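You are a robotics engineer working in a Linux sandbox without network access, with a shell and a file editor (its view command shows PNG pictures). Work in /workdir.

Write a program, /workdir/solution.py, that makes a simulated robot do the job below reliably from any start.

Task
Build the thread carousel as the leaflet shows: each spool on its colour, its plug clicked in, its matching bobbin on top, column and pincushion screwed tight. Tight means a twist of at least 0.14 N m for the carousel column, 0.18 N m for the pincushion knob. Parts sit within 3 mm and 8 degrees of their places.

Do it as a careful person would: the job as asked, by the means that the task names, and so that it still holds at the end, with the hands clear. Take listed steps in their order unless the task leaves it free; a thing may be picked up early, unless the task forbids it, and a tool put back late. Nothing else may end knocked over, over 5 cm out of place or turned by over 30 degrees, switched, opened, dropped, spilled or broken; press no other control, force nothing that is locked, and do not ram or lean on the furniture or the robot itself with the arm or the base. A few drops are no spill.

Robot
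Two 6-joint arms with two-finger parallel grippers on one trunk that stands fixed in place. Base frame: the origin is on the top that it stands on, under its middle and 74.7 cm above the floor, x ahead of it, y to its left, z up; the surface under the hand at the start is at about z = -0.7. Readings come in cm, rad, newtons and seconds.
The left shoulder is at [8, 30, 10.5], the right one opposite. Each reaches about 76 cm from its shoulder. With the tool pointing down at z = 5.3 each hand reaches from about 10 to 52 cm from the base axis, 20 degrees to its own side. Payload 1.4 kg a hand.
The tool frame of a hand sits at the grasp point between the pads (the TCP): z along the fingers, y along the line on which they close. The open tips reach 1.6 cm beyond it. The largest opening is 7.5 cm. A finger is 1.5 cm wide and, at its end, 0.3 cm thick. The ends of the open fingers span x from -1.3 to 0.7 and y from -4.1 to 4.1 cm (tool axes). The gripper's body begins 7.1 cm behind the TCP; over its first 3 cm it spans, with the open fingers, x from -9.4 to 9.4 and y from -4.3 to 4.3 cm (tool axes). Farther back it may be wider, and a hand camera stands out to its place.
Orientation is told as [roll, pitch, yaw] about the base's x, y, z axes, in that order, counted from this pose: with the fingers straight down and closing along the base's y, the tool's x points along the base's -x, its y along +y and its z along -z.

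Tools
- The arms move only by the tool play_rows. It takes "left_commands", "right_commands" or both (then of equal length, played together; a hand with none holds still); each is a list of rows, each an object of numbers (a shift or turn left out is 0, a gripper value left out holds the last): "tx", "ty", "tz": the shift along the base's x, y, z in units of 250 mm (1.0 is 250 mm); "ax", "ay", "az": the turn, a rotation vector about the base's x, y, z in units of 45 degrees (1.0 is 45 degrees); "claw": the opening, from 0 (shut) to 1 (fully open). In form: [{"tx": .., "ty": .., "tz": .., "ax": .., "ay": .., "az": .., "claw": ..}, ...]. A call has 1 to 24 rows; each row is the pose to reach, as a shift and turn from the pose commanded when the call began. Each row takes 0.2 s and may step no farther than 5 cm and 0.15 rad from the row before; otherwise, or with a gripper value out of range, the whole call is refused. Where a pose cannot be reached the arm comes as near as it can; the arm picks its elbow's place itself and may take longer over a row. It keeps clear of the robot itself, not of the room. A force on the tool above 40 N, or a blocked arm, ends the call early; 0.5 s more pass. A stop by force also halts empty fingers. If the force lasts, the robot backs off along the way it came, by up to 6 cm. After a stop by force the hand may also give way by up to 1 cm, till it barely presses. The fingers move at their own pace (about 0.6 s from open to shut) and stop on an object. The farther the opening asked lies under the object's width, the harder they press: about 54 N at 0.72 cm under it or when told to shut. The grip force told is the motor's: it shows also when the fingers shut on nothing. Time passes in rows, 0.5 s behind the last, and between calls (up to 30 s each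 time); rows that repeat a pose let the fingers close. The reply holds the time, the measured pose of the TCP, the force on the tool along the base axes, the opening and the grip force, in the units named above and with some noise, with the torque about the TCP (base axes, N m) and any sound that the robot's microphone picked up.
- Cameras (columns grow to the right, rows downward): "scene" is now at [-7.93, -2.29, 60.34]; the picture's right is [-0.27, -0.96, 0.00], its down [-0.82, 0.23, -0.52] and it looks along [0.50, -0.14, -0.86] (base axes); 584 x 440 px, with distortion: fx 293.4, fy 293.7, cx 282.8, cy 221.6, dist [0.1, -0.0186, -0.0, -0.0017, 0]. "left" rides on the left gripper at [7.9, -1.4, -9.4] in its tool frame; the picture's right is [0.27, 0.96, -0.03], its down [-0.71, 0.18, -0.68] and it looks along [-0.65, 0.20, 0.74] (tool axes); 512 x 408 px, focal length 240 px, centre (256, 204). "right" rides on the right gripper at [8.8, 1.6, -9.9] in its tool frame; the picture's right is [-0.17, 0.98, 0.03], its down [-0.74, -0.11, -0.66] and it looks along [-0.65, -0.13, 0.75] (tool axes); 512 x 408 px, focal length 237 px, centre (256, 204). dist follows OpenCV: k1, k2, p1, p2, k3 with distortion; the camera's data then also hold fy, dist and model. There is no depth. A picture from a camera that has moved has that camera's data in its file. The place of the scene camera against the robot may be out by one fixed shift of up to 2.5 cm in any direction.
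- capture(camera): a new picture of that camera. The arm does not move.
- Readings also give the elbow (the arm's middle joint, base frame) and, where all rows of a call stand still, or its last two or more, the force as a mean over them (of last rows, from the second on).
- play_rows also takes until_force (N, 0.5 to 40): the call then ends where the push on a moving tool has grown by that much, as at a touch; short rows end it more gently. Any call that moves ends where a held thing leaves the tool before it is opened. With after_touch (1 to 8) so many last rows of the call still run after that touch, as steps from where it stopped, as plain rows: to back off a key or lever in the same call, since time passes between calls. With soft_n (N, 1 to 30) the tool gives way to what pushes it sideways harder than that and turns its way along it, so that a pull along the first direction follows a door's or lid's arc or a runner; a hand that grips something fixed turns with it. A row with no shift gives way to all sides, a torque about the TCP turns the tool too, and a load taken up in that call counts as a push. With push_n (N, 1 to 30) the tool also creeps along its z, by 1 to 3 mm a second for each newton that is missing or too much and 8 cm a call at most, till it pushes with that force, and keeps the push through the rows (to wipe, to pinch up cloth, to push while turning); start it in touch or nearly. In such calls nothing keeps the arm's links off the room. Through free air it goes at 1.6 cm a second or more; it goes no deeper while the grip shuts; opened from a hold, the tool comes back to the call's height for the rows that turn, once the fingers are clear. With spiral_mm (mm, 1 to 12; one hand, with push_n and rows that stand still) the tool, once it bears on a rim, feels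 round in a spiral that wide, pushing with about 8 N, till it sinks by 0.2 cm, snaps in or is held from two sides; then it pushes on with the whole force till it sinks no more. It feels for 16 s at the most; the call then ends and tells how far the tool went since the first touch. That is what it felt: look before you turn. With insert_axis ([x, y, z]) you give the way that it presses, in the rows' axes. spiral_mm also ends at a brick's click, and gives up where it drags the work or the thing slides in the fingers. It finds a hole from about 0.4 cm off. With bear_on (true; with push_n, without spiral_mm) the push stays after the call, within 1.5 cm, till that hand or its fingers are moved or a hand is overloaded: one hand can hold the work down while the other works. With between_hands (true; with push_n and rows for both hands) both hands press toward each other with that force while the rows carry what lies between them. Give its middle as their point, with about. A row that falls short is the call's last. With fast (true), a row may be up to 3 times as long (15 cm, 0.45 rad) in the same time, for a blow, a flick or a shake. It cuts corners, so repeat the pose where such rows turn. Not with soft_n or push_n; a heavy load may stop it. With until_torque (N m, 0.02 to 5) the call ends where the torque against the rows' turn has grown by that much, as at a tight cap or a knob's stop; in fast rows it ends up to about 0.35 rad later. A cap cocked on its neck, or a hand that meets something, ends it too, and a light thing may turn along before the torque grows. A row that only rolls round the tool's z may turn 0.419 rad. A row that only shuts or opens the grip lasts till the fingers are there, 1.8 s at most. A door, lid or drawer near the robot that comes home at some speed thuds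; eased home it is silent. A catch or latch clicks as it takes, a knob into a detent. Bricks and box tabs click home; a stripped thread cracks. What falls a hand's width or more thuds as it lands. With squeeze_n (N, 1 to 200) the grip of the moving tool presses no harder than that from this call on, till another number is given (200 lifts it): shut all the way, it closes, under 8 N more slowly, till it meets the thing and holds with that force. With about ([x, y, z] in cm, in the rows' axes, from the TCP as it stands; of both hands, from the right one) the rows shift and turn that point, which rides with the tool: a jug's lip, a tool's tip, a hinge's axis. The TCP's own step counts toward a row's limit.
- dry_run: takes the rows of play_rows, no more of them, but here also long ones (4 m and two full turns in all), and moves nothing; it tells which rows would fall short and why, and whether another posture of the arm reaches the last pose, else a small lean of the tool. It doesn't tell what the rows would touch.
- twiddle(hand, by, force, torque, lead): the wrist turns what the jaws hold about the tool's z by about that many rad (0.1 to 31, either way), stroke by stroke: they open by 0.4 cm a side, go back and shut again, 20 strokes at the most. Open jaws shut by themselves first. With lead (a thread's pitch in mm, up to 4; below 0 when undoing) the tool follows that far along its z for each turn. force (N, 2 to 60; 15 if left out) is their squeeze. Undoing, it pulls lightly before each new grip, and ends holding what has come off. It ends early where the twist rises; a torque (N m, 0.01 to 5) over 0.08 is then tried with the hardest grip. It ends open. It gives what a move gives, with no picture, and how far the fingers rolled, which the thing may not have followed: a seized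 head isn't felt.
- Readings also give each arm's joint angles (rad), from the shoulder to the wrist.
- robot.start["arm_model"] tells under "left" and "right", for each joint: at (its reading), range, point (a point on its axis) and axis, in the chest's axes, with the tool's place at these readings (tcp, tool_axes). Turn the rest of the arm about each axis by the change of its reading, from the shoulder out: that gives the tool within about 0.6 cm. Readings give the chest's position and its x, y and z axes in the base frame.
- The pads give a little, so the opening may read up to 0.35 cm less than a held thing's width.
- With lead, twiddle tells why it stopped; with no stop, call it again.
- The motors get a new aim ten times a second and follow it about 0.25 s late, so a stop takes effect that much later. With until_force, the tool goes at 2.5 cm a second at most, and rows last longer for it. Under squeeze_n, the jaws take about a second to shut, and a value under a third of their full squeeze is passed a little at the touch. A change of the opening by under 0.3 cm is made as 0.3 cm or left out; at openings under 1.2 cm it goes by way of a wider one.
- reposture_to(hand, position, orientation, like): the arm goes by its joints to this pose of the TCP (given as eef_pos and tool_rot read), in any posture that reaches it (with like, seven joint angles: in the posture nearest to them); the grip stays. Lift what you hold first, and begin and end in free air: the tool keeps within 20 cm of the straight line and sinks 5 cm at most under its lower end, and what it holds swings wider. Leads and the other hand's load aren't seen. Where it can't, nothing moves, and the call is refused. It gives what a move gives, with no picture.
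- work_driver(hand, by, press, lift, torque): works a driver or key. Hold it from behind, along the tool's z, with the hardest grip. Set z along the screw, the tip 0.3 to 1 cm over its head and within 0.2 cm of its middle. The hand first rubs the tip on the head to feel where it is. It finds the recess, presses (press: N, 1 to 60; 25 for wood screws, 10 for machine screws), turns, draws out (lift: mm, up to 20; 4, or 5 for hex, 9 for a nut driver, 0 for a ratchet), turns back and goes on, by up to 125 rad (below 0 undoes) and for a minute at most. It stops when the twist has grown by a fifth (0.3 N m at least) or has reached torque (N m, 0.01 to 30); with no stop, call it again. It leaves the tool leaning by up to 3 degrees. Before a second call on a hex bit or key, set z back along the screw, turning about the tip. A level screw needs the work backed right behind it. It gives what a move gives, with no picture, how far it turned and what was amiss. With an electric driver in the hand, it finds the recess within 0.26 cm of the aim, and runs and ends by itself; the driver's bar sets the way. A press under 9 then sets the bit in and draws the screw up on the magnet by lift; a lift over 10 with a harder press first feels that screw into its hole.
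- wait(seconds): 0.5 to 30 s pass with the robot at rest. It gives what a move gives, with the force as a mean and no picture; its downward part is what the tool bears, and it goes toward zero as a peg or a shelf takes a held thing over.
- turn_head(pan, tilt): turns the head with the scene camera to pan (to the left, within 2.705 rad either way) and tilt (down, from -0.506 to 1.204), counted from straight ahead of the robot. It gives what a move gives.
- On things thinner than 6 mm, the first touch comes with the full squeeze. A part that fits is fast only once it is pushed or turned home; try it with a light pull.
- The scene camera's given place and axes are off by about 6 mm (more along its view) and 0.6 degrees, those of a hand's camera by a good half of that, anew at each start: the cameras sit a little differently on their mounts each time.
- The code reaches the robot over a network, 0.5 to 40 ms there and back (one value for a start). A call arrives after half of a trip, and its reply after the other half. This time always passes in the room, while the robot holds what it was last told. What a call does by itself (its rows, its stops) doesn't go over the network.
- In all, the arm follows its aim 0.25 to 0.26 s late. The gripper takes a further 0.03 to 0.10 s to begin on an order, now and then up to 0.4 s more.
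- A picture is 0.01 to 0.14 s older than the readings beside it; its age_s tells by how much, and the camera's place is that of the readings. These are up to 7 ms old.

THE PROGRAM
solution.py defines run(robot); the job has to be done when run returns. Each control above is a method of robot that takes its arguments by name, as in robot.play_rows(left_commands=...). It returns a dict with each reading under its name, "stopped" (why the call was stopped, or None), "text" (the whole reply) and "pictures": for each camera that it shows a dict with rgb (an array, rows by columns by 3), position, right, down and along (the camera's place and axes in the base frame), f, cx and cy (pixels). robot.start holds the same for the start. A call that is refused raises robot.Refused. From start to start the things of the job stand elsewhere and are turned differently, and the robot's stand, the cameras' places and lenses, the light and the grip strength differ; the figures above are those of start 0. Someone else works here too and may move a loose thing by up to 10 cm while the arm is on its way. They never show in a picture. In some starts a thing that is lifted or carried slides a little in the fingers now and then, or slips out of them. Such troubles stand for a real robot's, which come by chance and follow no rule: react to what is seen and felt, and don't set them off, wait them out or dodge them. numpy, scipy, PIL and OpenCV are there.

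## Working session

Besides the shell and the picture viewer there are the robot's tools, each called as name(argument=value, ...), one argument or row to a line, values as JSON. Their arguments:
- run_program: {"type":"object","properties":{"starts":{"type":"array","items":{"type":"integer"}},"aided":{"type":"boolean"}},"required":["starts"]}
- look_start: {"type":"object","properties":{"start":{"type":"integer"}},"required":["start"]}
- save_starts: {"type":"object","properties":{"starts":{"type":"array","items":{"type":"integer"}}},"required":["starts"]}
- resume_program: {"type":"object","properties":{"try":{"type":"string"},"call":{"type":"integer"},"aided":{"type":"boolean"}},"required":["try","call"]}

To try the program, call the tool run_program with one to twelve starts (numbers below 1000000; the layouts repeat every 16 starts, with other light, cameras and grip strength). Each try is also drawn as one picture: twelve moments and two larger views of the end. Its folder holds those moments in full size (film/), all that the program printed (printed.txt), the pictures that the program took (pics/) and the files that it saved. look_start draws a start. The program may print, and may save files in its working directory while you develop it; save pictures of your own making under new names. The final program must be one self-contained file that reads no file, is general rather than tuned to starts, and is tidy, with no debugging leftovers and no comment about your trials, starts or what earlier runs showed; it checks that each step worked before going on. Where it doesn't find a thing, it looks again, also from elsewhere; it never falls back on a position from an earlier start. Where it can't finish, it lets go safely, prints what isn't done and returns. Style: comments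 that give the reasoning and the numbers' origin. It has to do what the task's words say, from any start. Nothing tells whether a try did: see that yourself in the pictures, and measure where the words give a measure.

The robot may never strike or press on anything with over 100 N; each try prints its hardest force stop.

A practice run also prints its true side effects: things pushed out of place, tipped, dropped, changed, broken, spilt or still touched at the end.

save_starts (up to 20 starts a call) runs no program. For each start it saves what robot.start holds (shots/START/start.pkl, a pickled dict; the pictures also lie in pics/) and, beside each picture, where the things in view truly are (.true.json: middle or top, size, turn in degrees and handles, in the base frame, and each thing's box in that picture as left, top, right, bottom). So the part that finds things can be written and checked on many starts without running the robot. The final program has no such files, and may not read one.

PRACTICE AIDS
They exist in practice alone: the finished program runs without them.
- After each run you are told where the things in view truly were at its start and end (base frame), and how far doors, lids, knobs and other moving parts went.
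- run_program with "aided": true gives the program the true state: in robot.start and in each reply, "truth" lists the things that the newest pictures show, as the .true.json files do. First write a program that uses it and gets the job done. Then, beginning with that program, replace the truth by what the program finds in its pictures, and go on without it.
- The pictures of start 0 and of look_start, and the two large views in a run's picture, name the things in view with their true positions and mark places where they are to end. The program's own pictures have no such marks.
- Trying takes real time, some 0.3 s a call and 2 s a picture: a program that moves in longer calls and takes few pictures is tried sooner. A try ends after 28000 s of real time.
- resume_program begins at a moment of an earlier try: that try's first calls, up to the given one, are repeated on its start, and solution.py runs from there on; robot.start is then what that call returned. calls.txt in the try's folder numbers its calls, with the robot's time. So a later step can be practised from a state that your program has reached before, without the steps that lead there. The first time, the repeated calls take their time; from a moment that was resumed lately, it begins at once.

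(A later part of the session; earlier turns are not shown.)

```bash
cd /workdir && wc -l src/*.py dev/*.py && cat src/00_head.py src/10_shapes.py
```

```text
   110 src/00_head.py
   162 src/10_shapes.py
   259 src/20_view.py
   121 src/30_kin.py
   354 src/40_arm.py
   127 src/50_rig.py
   209 src/60_bench.py
   127 src/70_plan.py
    61 src/80_hand.py
   231 src/90_build.py
    26 dev/an1.py
    62 dev/arm0.py
    32 dev/base0.py
    40 dev/fitfinger.py
    18 dev/fitleaf.py
    56 dev/fitparts.py
    64 dev/grid0.py
    45 dev/kin0.py
   103 dev/lib.py
    16 dev/mont.py
    86 dev/rec.py
     8 dev/t1.py
    16 dev/t10.py
    13 dev/t11.py
    19 dev/t12.py
     9 dev/t13.py
    15 dev/t14.py
    22 dev/t15.py
    17 dev/t16.py
    13 dev/t17.py
    10 dev/t18.py
     4 dev/t2.py
    21 dev/t3.py
    24 dev/t4.py
     7 dev/t5.py
    11 dev/t6.py
    20 dev/t7.py
    22 dev/t8.py
    10 dev/t9.py
    10 dev/t_yaw.py
    33 dev/x_1.py
     9 dev/x_2.py
    16 dev/x_3.py
    12 dev/x_4.py
    20 dev/x_lib.py
    20 dev/x_model.py
     4 dev/x_survey.py
  2694 total
"""Builds the thread carousel: column, spools, plugs, bobbins, thimble, dish, pincushion knob."""
import itertools

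import cv2
import numpy as np
from scipy.optimize import least_squares
from scipy.spatial import ConvexHull
from scipy.spatial.transform import Rotation

EX, EY, EZ = np.eye(3)
DOWN = np.diag([-1.0, 1.0, -1.0])  # the tool's axes with the fingers straight down
DEG = np.pi / 180


# ---------------------------------------------------------------- geometry

def turn(vector):
    return cv2.Rodrigues(np.asarray(vector, float))[0]


def turn_of(matrix):
    return Rotation.from_matrix(matrix).as_rotvec()


def norm(v):
    return np.linalg.norm(v, axis=-1)


def unit(v):
    v = np.asarray(v, float)
    return v / np.maximum(norm(v), 1e-12)[..., None]


def wrap(angle):
    return (angle + np.pi) % (2 * np.pi) - np.pi


def heading(angle):
    return np.stack([np.cos(angle), np.sin(angle), 0 * angle], -1)


def swing(a, b):
    """The smallest rotation that takes direction a to direction b."""
    axis = np.cross(a, b)
    angle = np.arctan2(norm(axis), a @ b)
    return turn(unit(axis if norm(axis) > 1e-9 else np.cross(a, [0.6, 0.64, 0.48])) * angle)


class Pose:
    """A place p and axes R (as columns); a @ b chains poses, a(points) maps points."""

    def __init__(self, p=(0, 0, 0), R=np.eye(3)):
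        self.p, self.R = np.array(p, float), np.array(R, float)

    def __matmul__(self, other):
        return Pose(self(other.p), self.R @ other.R)

    def __call__(self, points):
        return np.asarray(points) @ self.R.T + self.p

    @property
    def inv(self):
        return Pose(-self.p @ self.R, self.R.T)

    @property
    def axis(self):
        return self.R[:, 2]

    def shifted(self, shift):
        return Pose(self.p + shift, self.R)

    def turned(self, vector, about):
        R = turn(vector)
        return Pose(about + R @ (self.p - about), R @ self.R)

    def toward(self, other, share):
        return Pose(self.p + share * (other.p - self.p), turn(share * turn_of(other.R @ self.R.T)) @ self.R)

    def angle_to(self, other):
        return np.arccos(np.clip((np.sum(self.R * other.R) - 1) / 2, -1, 1))


def lattice(reach, step, a=EX, b=EY):
    """Shifts in the plane of a and b, within reach of zero."""
    ticks = np.arange(-int(reach / step), int(reach / step) + 1) * step
    u, v = (m.reshape(-1, 1) for m in np.meshgrid(ticks, ticks))
    shifts = u * a + v * b
    return shifts[norm(shifts) <= reach + 1e-9]


def chain(corners, step):
    """Points along a line of corners, and the line's direction at each."""
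    points, tangents = [], []
    corners = np.asarray(corners, float)
    for a, b in zip(corners, corners[1:]):
        n = max(1, round(norm(b - a) / step))
        points.append(a + np.outer((np.arange(n) + 0.5) / n, b - a))
        tangents.append(np.tile(unit(b - a), (n, 1)))
    return np.vstack(points), np.vstack(tangents)


def ring(centre, radius, step):
    angles = np.linspace(0, 2 * np.pi, max(8, round(2 * np.pi * radius / step)), endpoint=False)
    return centre + radius * heading(angles), heading(angles + np.pi / 2)


def joined(outlines):
    points, tangents = zip(*outlines)
    return np.vstack(points), np.vstack(tangents)


class Solid:
    """A box, or with two half sizes a cylinder along z, for clearance checks."""

    def __init__(self, pose, *half):
        self.pose, self.half = pose, np.array(half, float)

    @classmethod
    def rod(cls, a, b, radius):
        return cls(Pose((a + b) / 2, swing(EZ, unit(b - a))), radius, norm(b - a) / 2 + 0.8 * radius)

    def distance(self, points):
        local = (points - self.pose.p) @ self.pose.R
        if len(self.half) == 2:
            local = np.stack([np.hypot(local[..., 0], local[..., 1]), local[..., 2]], -1)
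        over = np.abs(local) - self.half
        return norm(np.maximum(over, 0)) + np.minimum(over.max(-1), 0)

    def corners(self):
        if len(self.half) == 2:
            return self.pose(np.vstack([ring(end * self.half[1] * EZ, self.half[0], 0.4)[0] for end in (1, -1)]))
        return self.pose(np.array(list(itertools.product((1, -1), repeat=3))) * self.half)


# ---------------------------------------------------------------- the things' shapes
# All sizes are in cm, measured in hand-camera pictures against the mat's grid.

class Wire:
    """A shape whose outline is a fixed set of lines."""

    def __init__(self, outlines, least_seen=0.5):
        self.lines = joined(outlines)
        self.least_seen = least_seen  # scores are taken over at least this share of the outline

    def outline(self, eye, grain):
        return self.lines


class Lathe:
    """A turned part: (radius, height) corners from its foot up, and the circles that show as edges.

    Its frame has z along the axis, upward as it is fitted, and its origin half way up.
    """
    least_seen = 0.6

    def __init__(self, profile, circles, hollow=None):
        self.height = profile[-1][1]
        self.profile = np.array(profile, float) - [0, self.height / 2]
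        self.circles = np.array(circles, float) - [0, self.height / 2]
        self.hollow = hollow  # a circle that is seen through the open top
        self.radius = self.profile[:, 0].max()
        self.levels = self.profile[:, 1] + 1e-6 * np.arange(len(profile))

    def at(self, height):
        """The point of the axis at a height over the foot."""
        return (height - self.height / 2) * EZ

    def radius_at(self, z):
        return np.interp(z, self.levels, self.profile[:, 0], left=0, right=0)

    def solids(self, pose):
        """One cylinder for each stretch between the profile's shoulders."""
        change = np.diff(self.profile, axis=0)
        cuts = 1 + np.nonzero((change[:, 1] == 0) & (np.abs(change[:, 0]) > 0.3))[0]
        return [Solid(pose @ Pose(EZ * (part[0, 1] + part[-1, 1]) / 2), part[:, 0].max(), np.ptp(part[:, 1]) / 2)
                for part in np.split(self.profile, cuts)]

    def outline(self, eye, grain):
        step = max(2 * grain, (self.height + 2 * self.radius) / 70)
        lines = [ring(z * EZ, r, step) for r, z in self.circles]
        bearing, away = np.arctan2(eye[1], eye[0]), max(norm(eye[:2]), 1e-6)
        for (r0, z0), (r1, z1) in zip(self.profile, self.profile[1:]):
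            if z1 > z0 and r0 > 0:  # a cone's contour: the two lines along which its face is edge-on to the eye
                cosine = (r0 + (r1 - r0) * (eye[2] - z0) / (z1 - z0)) / away
                for side in (1, -1) if abs(cosine) < 1 else ():
                    out = heading(bearing + side * np.arccos(cosine))
                    lines.append(chain([r0 * out + z0 * EZ, r1 * out + z1 * EZ], step))
        points, tangents = joined(lines)
        way = points[:, None] + unit(eye - points)[:, None] * np.geomspace(0.06, self.height + self.radius, 22)[:, None]
        seen = (norm(way[..., :2]) > self.radius_at(way[..., 2]) - 0.02).all(1)
        lines = [(points[seen], tangents[seen])]
        if self.hollow and eye[2] > 0.6 * away:
            lines.append(ring(self.at(self.hollow[1]), self.hollow[0], step / 2))
        return joined(lines)


class Bar:
    """A rectangular block with its length along z."""
    least_seen = 0.5

    def __init__(self, *size):
        self.half = np.array(size) / 2
        self.height, self.radius = size[2], max(size[:2]) / 2

    def radius_at(self, z):
        return self.half[:2].min() + 0 * z

    def solids(self, pose):
        return [Solid(pose, *self.half)]

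    def outline(self, eye, grain):
        lines = []
        for along, a, b in ((0, 1, 2), (1, 2, 0), (2, 0, 1)):
            for sa, sb in itertools.product((1, -1), repeat=2):
                if sa * eye[a] > self.half[a] or sb * eye[b] > self.half[b]:
                    middle = sa * np.eye(3)[a] + sb * np.eye(3)[b]
                    lines.append(chain([(middle + end * np.eye(3)[along]) * self.half for end in (1, -1)], 0.4))
        return joined(lines)


SPOOL = Lathe([(1.65, 0), (1.65, 0.33), (1.53, 0.33), (1.53, 4.17), (1.65, 4.17), (1.65, 4.5)],
              [(1.65, 0), (1.53, 0.33), (1.65, 4.17), (1.65, 4.5), (1.43, 4.5), (0.62, 4.5), (0.43, 4.5)])
BOBBIN = Lathe([(0, 0), (0, 0.09), (0.95, 0.09), (0.95, 1.08), (0, 1.08), (0, 1.17)],  # its flanges are clear
               [(0.95, 0.09), (0.95, 1.08), (0.4, 1.08)])
PLUG = Lathe([(0.16, 0), (0.34, 0.3), (0.34, 1.46), (0.85, 1.46), (0.85, 2.42), (0.24, 2.42), (0.24, 3.5), (0.1, 3.7)],
             [(0.16, 0), (0.85, 1.46), (0.85, 2.42), (0.1, 3.7)])
THIMBLE = Lathe([(0.99, 0), (0.72, 2.0)], [(0.99, 0), (0.72, 2.0)])
DISH = Lathe([(2.89, 0), (2.89, 1.4)], [(2.89, 0), (2.89, 1.4), (2.62, 1.4)], hollow=(0.45, 0.4))
COLUMN = Lathe([(1.6, 0), (1.6, 0.47), (0.91, 2.4), (1.25, 4.2), (1.25, 7.58), (1.49, 8.36), (1.49, 8.8), (0.36, 8.8),
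                (0.36, 10.25)], [(1.6, 0), (1.49, 8.8), (0.36, 10.25)])
KNOB = Lathe([(1.19, 0), (1.19, 1.71), (2.09, 1.71), (2.09, 2.81), (2.13, 3.1), (2.06, 3.61), (1.85, 4.09), (1.5, 4.48),
              (1.05, 4.77), (0.3, 4.95)], [(1.19, 0), (2.09, 1.71), (2.09, 2.81)])
BLOCK = Bar(2.0, 4.5, 18.0)

# The base, with its origin on the mat: five posts on painted discs, the thimble's peg on its x axis.
BASE_RADIUS, DECK, PIN_TOP, PEG_TOP, STUD_TOP = 8.4, 2.0, 4.4, 3.6, 3.15
POSTS = 5.6 * heading(np.arange(5) * 72 * DEG) + DECK * EZ


class Deck(Wire):
    height, radius = PIN_TOP, BASE_RADIUS

    def solids(self, pose):
        posts = [(POSTS[0], 0.57, PEG_TOP), (DECK * EZ, 0.4, STUD_TOP)] + [(post, 0.34, PIN_TOP) for post in POSTS[1:]]
        return [Solid(pose @ Pose(DECK / 2 * EZ), BASE_RADIUS, DECK / 2)] + [
            Solid(pose @ Pose(post + (top - DECK) / 2 * EZ), radius, (top - DECK) / 2) for post, radius, top in posts]


BASE = Deck([ring(POSTS[0], 1.39, 0.2), ring(1.7 * EZ, BASE_RADIUS, 0.6)] + [ring(p, 2.18, 0.2) for p in POSTS[1:]], 0.25)


class Assembly:
    """Upright round shapes, each with its pose, that hide parts of one another."""
    least_seen = 0.15

    def __init__(self, parts, drawn=None):
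        self.parts, self.drawn = parts, drawn or parts

    def outline(self, eye, grain):
        lines = []
        for shape, pose in self.drawn:
            points, tangents = shape.outline(pose.inv(eye), grain)
            points, seen = pose(points), np.ones(len(points), bool)
            way = eye - points + 1e-9
            for solid in (s for other, place in self.parts if place is not pose for s in other.solids(place)):
                # Of the stretch of the sight line at the cylinder's height, the point nearest its axis.
                start = solid.pose.p - points
                ends = np.sort(np.clip([(start[:, 2] + k * (solid.half[1] - 0.1)) / way[:, 2] for k in (1, -1)], 0.01, 1), 0)
                share = np.clip((start * way)[:, :2].sum(1) / norm(way[:, :2]) ** 2, *ends)
                seen &= (ends[0] == ends[1]) | (norm((share[:, None] * way - start)[:, :2]) > solid.half[0])
            lines.append((points[seen], tangents[seen] @ pose.R.T))
        return joined(lines)
```

```bash
cd /workdir && cat src/20_view.py src/30_kin.py
```

```text
# ---------------------------------------------------------------- pictures

FAR = 999.0


def sample(image, uv, mode=cv2.INTER_LINEAR):
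    """An image's values at pixel places of any shape; zero outside it."""
    flat = uv.reshape(-1, uv.shape[-2] if uv.ndim > 1 else 1, 2).astype(np.float32)
    return cv2.remap(image, flat, None, mode).reshape(uv.shape[:-1] + image.shape[2:])


class View:
    """One picture with the camera's pose, and the fitting of known outlines to its edges."""

    def __init__(self, picture):
        self.picture, self.rgb = picture, np.asarray(picture['rgb'])
        self.f = picture['f']
        self.centre = np.array([picture['cx'], picture['cy']]) - 0.5  # counted from the first pixel's middle
        self.pose = Pose(picture['position'], Rotation.from_matrix(
            np.array([picture['right'], picture['down'], picture['along']]).T).as_matrix())
        if 'dist' in picture:
            lens = np.array([[self.f, 0, self.centre[0]], [0, picture['fy'], self.centre[1]], [0, 0, 1]])
            plain = lens.copy()
            plain[1, 1] = self.f
            self.rgb = cv2.undistort(self.rgb, lens, np.asarray(picture['dist'], float), None, plain)
        self.image = cv2.GaussianBlur(self.rgb.astype(np.float32), (0, 0), 0.7)
        self.sight = self.frame()  # how far each pixel sees before something is in the way
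        self.anchored, self.open_mat, self.colour = False, None, None
        # Edges as doubled-angle vectors: an outline scores where edges run along it, and clutter cancels.
        # Their length saturates at about 2 % contrast a pixel, so that a part in shadow counts in full.
        gy, gx = np.gradient(self.image, axis=(0, 1))
        field = np.dstack([(gx * gx - gy * gy).mean(2), 2 * (gx * gy).mean(2)])
        faint = 0.8 + 0.016 * cv2.blur(self.image.mean(2), (5, 5))
        self.edges = field / (norm(field) + faint ** 2)[..., None]
        self.blurred = {0: self.edges}

    def frame(self):
        return np.pad(np.full(np.subtract(self.rgb.shape[:2], 6), FAR, np.float32), 3)

    def project(self, points):
        local = (np.asarray(points) - self.pose.p) @ self.pose.R
        return self.centre + self.f * local[..., :2] / np.maximum(local[..., 2:], 0.05)

    def rays(self, uv):
        """Directions through pixels, in the camera's own axes."""
        return np.concatenate([(uv - self.centre) / self.f, np.ones(uv.shape[:-1] + (1,))], -1)

    def on_plane(self, uv, height):
        d = self.rays(uv) @ self.pose.R.T
        return self.pose.p + d * (height - self.pose.p[2]) / np.minimum(d[..., 2:], -1e-3)

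    def grain(self, point):
        """The size of a pixel at a point, in cm."""
        return max((point - self.pose.p) @ self.pose.axis, 1.0) / self.f

    def shows(self, points):
        depth = (points - self.pose.p) @ self.pose.axis
        return (depth > 1) & (depth < sample(self.sight, self.project(points), cv2.INTER_NEAREST))

    def patch(self, points, grow=2):
        """The pixels that the hull of some points covers."""
        mask = np.zeros(self.sight.shape, np.uint8)
        depth = (points - self.pose.p) @ self.pose.axis - 1
        front = depth > 0
        if front.any():
            share = (depth[front, None] / (depth[front, None] - depth[~front]))[..., None]
            cuts = points[front, None] * (1 - share) + points[~front] * share  # where the hull passes the lens
            uv = self.project(np.vstack([points[front], cuts.reshape(-1, 3)]))
            hull = cv2.convexHull(np.round(uv).astype(np.int32))
            cv2.fillConvexPoly(mask, hull, 1)
            cv2.polylines(mask, [hull], True, 1, 2 * grow + 1)
        return mask > 0

    def screen(self, points, depth=None, grow=1):
        """Notes that a body with these corners hides what is behind its middle."""
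        mask = self.patch(points, grow)
        self.sight[mask] = np.minimum(self.sight[mask], depth or (points.mean(0) - self.pose.p) @ self.pose.axis + 0.5)

    def trace(self, shape, pose):
        """A shape's outline: its points in space and in the picture, and the picture's normals to it."""
        points, tangents = shape.outline(pose.inv(self.pose.p), self.grain(pose.p))
        points, tangents = pose(points), tangents @ pose.R.T
        uv = self.project(points)
        along = unit(self.project(points + 0.01 * tangents) - uv)
        return points, uv, along[:, ::-1] * [1, -1]

    def share(self, shape, pose):
        """How much of a shape's outline is in sight."""
        if unit(pose.p - self.pose.p) @ self.pose.axis < 0.2:
            return 0
        points = self.trace(shape, pose)[0]
        return self.shows(points).mean() if len(points) else 0

    def scores(self, shape, pose, shifts=np.zeros((1, 3)), blur=0):
        """How well the outline lies on edges at each shift of the pose: near 0 by chance, 1 at best."""
        points, _, n = self.trace(shape, pose)
        if len(points) < 8:
            return np.zeros(len(shifts))
        if len(shifts) > 1:
            every = len(points) // 120 + 1
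            points, n = points[::every], n[::every]
        if blur not in self.blurred:
            self.blurred[blur] = cv2.GaussianBlur(self.edges, (0, 0), blur)
        points = points + shifts[:, None]
        found, seen = sample(self.blurred[blur], self.project(points)), self.shows(points)
        agree = found[..., 0] * (n[:, 0] ** 2 - n[:, 1] ** 2) + found[..., 1] * 2 * n[:, 0] * n[:, 1]
        return (agree * seen).sum(1) / np.maximum(seen.sum(1), shape.least_seen * len(points))

    def search(self, shape, poses, shifts, blur=0):
        """Each pose at its best shift with its score, the best first."""
        results = []
        for pose in poses:
            scores = self.scores(shape, pose, shifts, blur)
            results.append((scores.max(), pose.shifted(shifts[scores.argmax()])))
        return sorted(results, key=lambda result: -result[0])

    def colours(self, grey):
        """Each pixel's colour against the grey ones, as a complex number: its angle is the hue, its size the saturation."""
        colour = np.log(self.image + 6) @ np.exp(2j * np.pi / 3 * np.arange(3)).astype(np.complex64)
        return colour - complex(np.median(colour.real[grey]), np.median(colour.imag[grey]))

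    def nearest_edges(self, uv, normals, reach):
        """How far along each normal the most likely edge lies (pixels), and how much it counts."""
        t = np.arange(-reach - 1, reach + 1.1, 0.5)
        profile = sample(self.image, uv[:, None] + t[:, None] * normals[:, None])
        slope = np.sqrt(((profile[:, 2:] - profile[:, :-2]) ** 2).mean(2))
        before, here, after, t = slope[:, :-2], slope[:, 1:-1], slope[:, 2:], t[2:-2]
        faint = 1.2 + 0.025 * profile.mean((1, 2))[:, None]
        worth = (here >= before) * (here > after) * here ** 2 / (here ** 2 + faint ** 2)
        pick = np.arange(len(uv)), (worth * here ** 0.3 * np.exp(-0.5 * (t / (0.7 * reach)) ** 2)).argmax(1)
        bend = np.minimum(before[pick] - 2 * here[pick] + after[pick], -1e-6)
        offset = t[pick[1]] + np.clip(0.25 * (before[pick] - after[pick]) / bend, -0.25, 0.25)
        return offset, worth[pick]


def fit(views, shape, pose, spread, prior=None, axes=np.eye(3), reaches=(3, 2, 1.5, 1.5)):
    """Moves a pose until the shape's outline lies on the edges of the views.

    spread says how far the pose may be from the prior: three shifts (cm) and three turns (rad), in the given axes.
    """
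    prior = prior or pose
    stiff = np.diag(1 / np.square(np.maximum(spread, 1e-4)))
    for reach in reaches:
        H = stiff.copy()
        g = stiff @ np.r_[(prior.p - pose.p) @ axes, turn_of(prior.R @ pose.R.T) @ axes]
        for view in views:
            points, uv, normals = view.trace(shape, pose)
            if len(points) < 8:
                continue
            offset, worth = view.nearest_edges(uv, normals, reach)
            # Cauchy weights; neighbouring points share their errors, so each counts as good to a pixel only.
            weight = view.shows(points) * worth / (1 + (offset / (0.35 * reach)) ** 2)
            local = (points - view.pose.p) @ view.pose.R
            depth = np.maximum(local[:, 2:], 0.05)
            pull = np.c_[normals, -(normals * local[:, :2] / depth).sum(1)] * view.f / depth @ view.pose.R.T
            J = np.c_[pull @ axes, np.cross(points - pose.p, pull) @ axes]
            H += J.T @ (J * weight[:, None])
            g += J.T @ (weight * offset)
        step = np.linalg.solve(H, g)
        pose = Pose(pose.p + axes @ step[:3], turn(axes @ step[3:]) @ pose.R)
    return pose


# The mat is ruled in 5 cm squares. Its lines give a hand camera's true pose to about 0.2 mm and 0.1 degrees,
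# which the arm's readings cannot. So the world frame is the mat's: axes along the lines, z = 0 on its face.
CELL = 5.0


def strokes_of(rgb):
    """The faint straight dark lines of a picture, as pairs of pixel places."""
    grey = np.log(rgb.astype(np.float32).mean(2) + 5)
    fine = cv2.GaussianBlur(grey, (0, 0), 1.3)
    box = np.ones((9, 9), np.uint8)
    calm = (cv2.dilate(fine, box) - cv2.erode(fine, box) < 0.22) & (fine > np.percentile(fine, 70) - 0.75)
    gy, gx = np.gradient(fine - cv2.GaussianBlur(grey, (0, 0), 4))
    (gxy, gxx), gyy = np.gradient(gx), np.gradient(gy, axis=0)
    across = 0.5 * np.arctan2(2 * gxy, gxx - gyy)
    bend = (gxx + gyy) / 2 + np.hypot((gxx - gyy) / 2, gxy)
    nx, ny = np.cos(across), np.sin(across)
    off = -(gx * nx + gy * ny) / np.maximum(bend, 1e-9)
    valley = calm & (np.abs(off) < 0.75) & (bend > max(3 * np.median(np.abs(gxx[calm])), 4e-4))
    pieces = []
    for angle in np.arange(8) * np.pi / 8:  # one direction at a time, so that crossing lines stay apart
        mask = valley & (np.abs(ny * np.cos(angle) - nx * np.sin(angle)) < 0.42)
        _, labels, stats, _ = cv2.connectedComponentsWithStats(mask.astype(np.uint8))
        ys, xs = np.nonzero(mask)
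        label = labels[ys, xs]
        pieces += [(ys[label == k], xs[label == k]) for k in 1 + np.nonzero(stats[1:, cv2.CC_STAT_AREA] >= 14)[0]]
    used, strokes = np.zeros(grey.shape, bool), []
    for y, x in sorted(pieces, key=lambda piece: -len(piece[0])):
        if used[y, x].mean() > 0.2:
            continue
        uv = np.c_[x + off[y, x] * nx[y, x], y + off[y, x] * ny[y, x]]
        variance, directions = np.linalg.eigh(np.cov(uv.T))
        if variance[0] < 0.35 and variance[1] > 12:
            used[y, x] = True
            strokes.append(uv.mean(0) + np.outer([-1, 1], directions[:, 1]) * np.sqrt(variance[1]))
    return np.array(strokes).reshape(-1, 2, 2)


def pose_on_grid(view, strokes, shift, tilt):
    """The camera's pose from strokes of the mat's lines; None if they don't tell.

    view.pose is taken to be right to about the given shift (cm) and tilt (rad); of all squares the nearest is taken.
    """
    if len(strokes) < 8:
        return None
    rays, length = view.rays(strokes), norm(strokes[:, 0] - strokes[:, 1])
    # First the turn alone: the plane through the camera and a line holds the mat's x or y direction.
    planes, R = unit(np.cross(rays[:, 0], rays[:, 1])), view.pose.R
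    for slack in np.geomspace(2.5 * tilt, 0.005, 8):
        normal = planes @ R.T
        along = (np.abs(normal[:, 1]) < np.abs(normal[:, 0])).astype(int)
        miss, J = normal[np.arange(len(along)), along], np.cross(normal, np.eye(3)[along])
        sigma = np.hypot(slack, 0.3 / length)
        weight = length / 10 / (sigma + miss ** 2 / sigma) ** 2
        R = turn(np.linalg.solve(J.T @ (J * weight[:, None]) + np.eye(3) / tilt ** 2,
                                 turn_of(view.pose.R @ R.T) / tilt ** 2 - J.T @ (miss * weight))) @ R
    middle = rays.mean(1) @ R.T
    keep = (np.abs(miss) < 2.5 * sigma) & (middle[:, 2] < -0.2)
    rays, length, middle, across = rays[keep], length[keep], middle[keep], 1 - along[keep]
    if min(np.sum(across == 0), np.sum(across == 1)) < 2:
        return None
    # Then the height at which the lines are 5 cm apart, and their phase.
    slant = -middle[np.arange(len(across)), across] / middle[:, 2]
    heights = view.pose.p[2] + np.arange(-2.5 * shift, 2.5 * shift, 0.03)
    waves = np.exp(2j * np.pi / CELL * np.outer(heights, slant)) * length
    phases = np.array([waves[:, across == k].sum(1) for k in (0, 1)])
    best = np.abs(phases).sum(0).argmax()
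    near = view.pose.p[:2]
    p = np.r_[near + wrap(-np.angle(phases[:, best]) - 2 * np.pi * near / CELL) * CELL / 2 / np.pi, heights[best]]
    line = np.round((p[across] + slant * p[2]) / CELL) * CELL

    def misses(x):  # in units of a quarter pixel, which is what a stroke of 20 pixels is good for
        eye = p + x[:3]
        plane = (np.eye(3)[across] * eye[2] + np.outer(line - eye[across], EZ)) @ turn(x[3:]) @ R
        scale = 4 * view.f / norm(plane[:, :2]) * np.sqrt(length / 20)
        return np.einsum('ijk,ik->ij', rays, plane) * scale[:, None]

    def costs(x):
        miss = misses(x).ravel()
        return np.r_[1.2 * np.sign(miss) * np.sqrt(np.log1p((miss / 1.2) ** 2)),
                     (p + x[:3] - view.pose.p) / shift, turn_of(turn(x[3:]) @ R @ view.pose.R.T) / tilt]

    x = least_squares(costs, np.zeros(6), max_nfev=15).x
    good = np.abs(misses(x)).max(1) < 2.8
    if good.sum() < max(7, 0.45 * len(good)) or norm(costs(x)[-6:]) > 5:
        return None
    return Pose(p + x[:3], turn(x[3:]) @ R)


def ruling_of(view):
    """The direction of the mat's lines in view.pose's frame, as a complex number at four times the angle."""
    strokes = strokes_of(view.rgb)
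    ends = view.on_plane(strokes, 0)
    near = norm(ends[:, 0] - view.pose.p) < 2.2 * view.pose.p[2]
    along = unit(ends[near, 1] - ends[near, 0]) @ [1, 1j, 0]
    return np.sum(along ** 4 * norm(strokes[near, 1] - strokes[near, 0]))

# ---------------------------------------------------------------- the robot's geometry

class Chain:
    """An arm's kinematics in the base frame, for many postures at once.

    A posture is (bearing, shoulder, elbow, wrist, side tilt, roll): the joint readings, but counted from the
    geometric zero and in one sense for both arms. Shoulder, elbow and wrist add up to the hand's pitch.
    """

    def __init__(self, model, chest):
        real = [0, 1, 3, 4, 5, 6]  # the model's third joint is a dummy
        points, axes = np.array(model['point'])[real] + chest, np.array(model['axis'])[real]
        tool = Pose(np.array(model['tcp']) + chest, Rotation.from_matrix(np.array(model['tool_axes']).T).as_matrix())
        hub = points[5] + tool.axis * ((points[4] - points[5]) @ tool.axis)  # where the last two axes meet
        self.foot = points[0] * [1, 1, 0]
        self.hand = (tool.p - hub) @ tool.R
        out = unit((hub - self.foot) * [1, 1, 0])
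        flat = [complex((p - self.foot) @ out, p[2]) for p in (*points[1:4], hub)]
        self.shoulder, self.lengths = flat[0], np.abs(np.diff(flat))
        across = np.cross(EZ, out)
        sense = np.sign((axes * [EZ, across, across, across, out, tool.axis]).sum(1))
        ends = (np.array(model['range'])[real] - np.array(model['at'])[real, None]) * sense[:, None]
        self.low, self.high = self.posture(tool.p, tool.R) + np.sort(ends).T
        self.low[2] = 0.3  # an elbow straighter than this hardly steers the reach
        self.low[4], self.high[4] = -1.3, 1.3  # beyond this, wrist and roll are nearly the same axis

    def posture(self, p, R):
        upper, fore, wrist = self.lengths
        hub, z = p - R @ self.hand - self.foot, R[..., 2]
        bearing = np.arctan2(hub[..., 1], hub[..., 0])
        out = heading(bearing)
        pitch = np.arctan2(-(z * out).sum(-1), -z[..., 2])
        side = np.arcsin(np.clip((z * heading(bearing + np.pi / 2)).sum(-1), -1, 1))
        hinge = out * np.cos(pitch)[..., None] - EZ * np.sin(pitch)[..., None]
        roll = np.arctan2((R[..., 1] * hinge).sum(-1), -(R[..., 0] * hinge).sum(-1))
        span = norm(hub[..., :2]) + 1j * hub[..., 2] + 1j * wrist * np.exp(-1j * pitch) - self.shoulder
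        elbow = np.arccos(np.clip((np.abs(span) ** 2 - upper ** 2 - fore ** 2) / (2 * upper * fore), -1, 1))
        shoulder = -np.angle(span) - np.angle(upper + fore * np.exp(1j * elbow))
        return np.stack([bearing, shoulder, elbow, pitch - shoulder - elbow, side, roll], -1)

    def margin(self, posture):
        """How far the nearest joint is from its end (rad); below zero the posture can't be taken."""
        return np.minimum(posture - self.low, self.high - posture).min(-1)

    def joints(self, posture):
        """The places of shoulder, elbow, wrist and hub."""
        links = self.lengths * np.exp(-1j * np.cumsum(posture[..., 1:4], -1)) * [1, 1, -1j]
        flat = self.shoulder + np.cumsum(np.concatenate([0 * links[..., :1], links], -1), -1)
        return self.foot + flat.real[..., None] * heading(posture[..., :1]) + flat.imag[..., None] * EZ

    def hinge(self, posture):
        """The axis of the side tilt."""
        pitch = posture[..., 1:4].sum(-1)[..., None]
        return heading(posture[..., 0]) * np.cos(pitch) - EZ * np.sin(pitch)

    def tool(self, posture):
        angles = np.stack([posture[..., 0], posture[..., 1:4].sum(-1), posture[..., 4]], -1)
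        R = Rotation.from_euler('ZYX', angles).as_matrix() @ DOWN @ Rotation.from_rotvec(posture[..., 5:] * EZ).as_matrix()
        return self.joints(posture)[..., 3, :] + R @ self.hand, R

    def jacobian(self, posture, point):
        """For each joint, the shift of a point on the hand and the hand's turn, per rad."""
        across = heading(posture[0] + np.pi / 2)
        axes = np.array([EZ, across, across, across, self.hinge(posture), self.tool(posture)[1][:, 2]])
        pivots = np.vstack([self.foot, self.joints(posture)[[0, 1, 2, 3, 3]]])
        return np.c_[np.cross(axes, point - pivots), axes]


WIDEST, TIP = 7.5, 1.6  # the largest opening; how far the tips reach beyond the TCP
# A finger in tool axes, y counted outward from its pad: the outline that its own camera sees, and three cross-sections.
FINGER_OUTLINE = np.array([(-4.67, 0.19, -3), (-0.75, 0, 1.57), (0.5, 0, 1.6), (0.57, 0.26, 1.62), (0.57, 0.91, -1.85),
                           (0.68, 2.5, -4.1)])
FINGER = np.array([[(-0.75, 0, TIP), (0.52, 0, TIP), (0.57, 0.28, TIP), (-0.75, 0.28, TIP)],
                   [(-3.7, 0.14, -1.85), (0.52, 0, -1.85), (0.57, 0.91, -1.85), (-3.7, 0.9, -1.85)],
                   [(-8.6, 0.35, -7.1), (1.0, 0, -7.1), (1.0, 4.3, -6.5), (-8.6, 3.4, -7.1)]])
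RAIL = np.array(list(itertools.product((-9.4, 1.4), (-5.0, 5.0), (-7.0, -10.1))))  # the gripper's body


def pair(points, gap):
    """Points of one finger, on both fingers at an opening."""
    return [(points + EY * gap / 2) * [1, side, 1] for side in (1, -1)]


class HandShape:
    """The gripper at one opening: convex pieces, and balls (x, y, z, radius) over its surface and its camera."""

    def __init__(self, gap, camera):
        fingers = pair(FINGER, gap)
        pieces = [finger[k:k + 2].reshape(-1, 3) for finger in fingers for k in (0, 1)] + [RAIL]
        self.faces = [np.unique(ConvexHull(piece).equations.round(5), axis=0) for piece in pieces]
        lines = [(RAIL[[0, 2, 6, 4, 0]], 1.4), (RAIL[[1, 3, 7, 5, 1]], 2.5)]
        lines += [([(-8, y, -7), (0, y, -7)], 1.6) for y in (-3.3, -1.6, 0, 1.6, 3.3)]
        for finger in fingers:
            lines += [(finger[:, k], 1.1) for k in range(4)]
            lines += [(share * finger[:, 2] + (1 - share) * finger[:, 3], 1.6) for share in (0.33, 0.67)]
        points = np.vstack([RAIL] + [f.reshape(-1, 3) for f in fingers] + [chain(*line)[0] for line in lines])
        lens = camera.p - 1.2 * camera.axis
        balls = [(*lens, 2.4), (-8.3, 0, -11, 2.5)] + [(-4.4, 0, z, 3.3) for z in (-11, -14, -17)]
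        balls += [(*p, 1.1) for p in chain([lens, (-2, 0, -12.5)], 1.5)[0]]
        self.balls = np.vstack([np.c_[points, np.zeros(len(points))], balls])
        self.camera, self.depths = camera, None

    def distance(self, points):
        pieces = [(points @ faces[:, :3].T + faces[:, 3]).max(-1) for faces in self.faces]
        return np.min(pieces + [norm(points - ball[:3]) - ball[3] for ball in self.balls if ball[3] > 0], 0)

    def sight(self, view):
        """For each pixel of the hand's own camera, the depth at which it meets the gripper."""
        if self.depths is None:
            height, width = view.sight.shape
            rays = (view.rays(np.mgrid[0.5:width:2, 0.5:height:2].T) @ self.camera.R.T).astype(np.float32)
            depths = np.full(rays.shape[:2], FAR, np.float32)
            for faces in self.faces:
                rate = rays @ faces[:, :3].T.astype(np.float32) + 1e-9
                meets = -(faces[:, :3] @ self.camera.p + faces[:, 3]).astype(np.float32) / rate
                enters, leaves = np.where(rate < 0, meets, 0).max(2), np.where(rate > 0, meets, FAR).min(2)
                depths = np.minimum(depths, np.where(enters < leaves, enters + 0.15, FAR))
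            self.depths = cv2.erode(depths, np.ones((3, 3), np.uint8))
        return cv2.resize(self.depths, view.sight.shape[::-1], interpolation=cv2.INTER_NEAREST)
```

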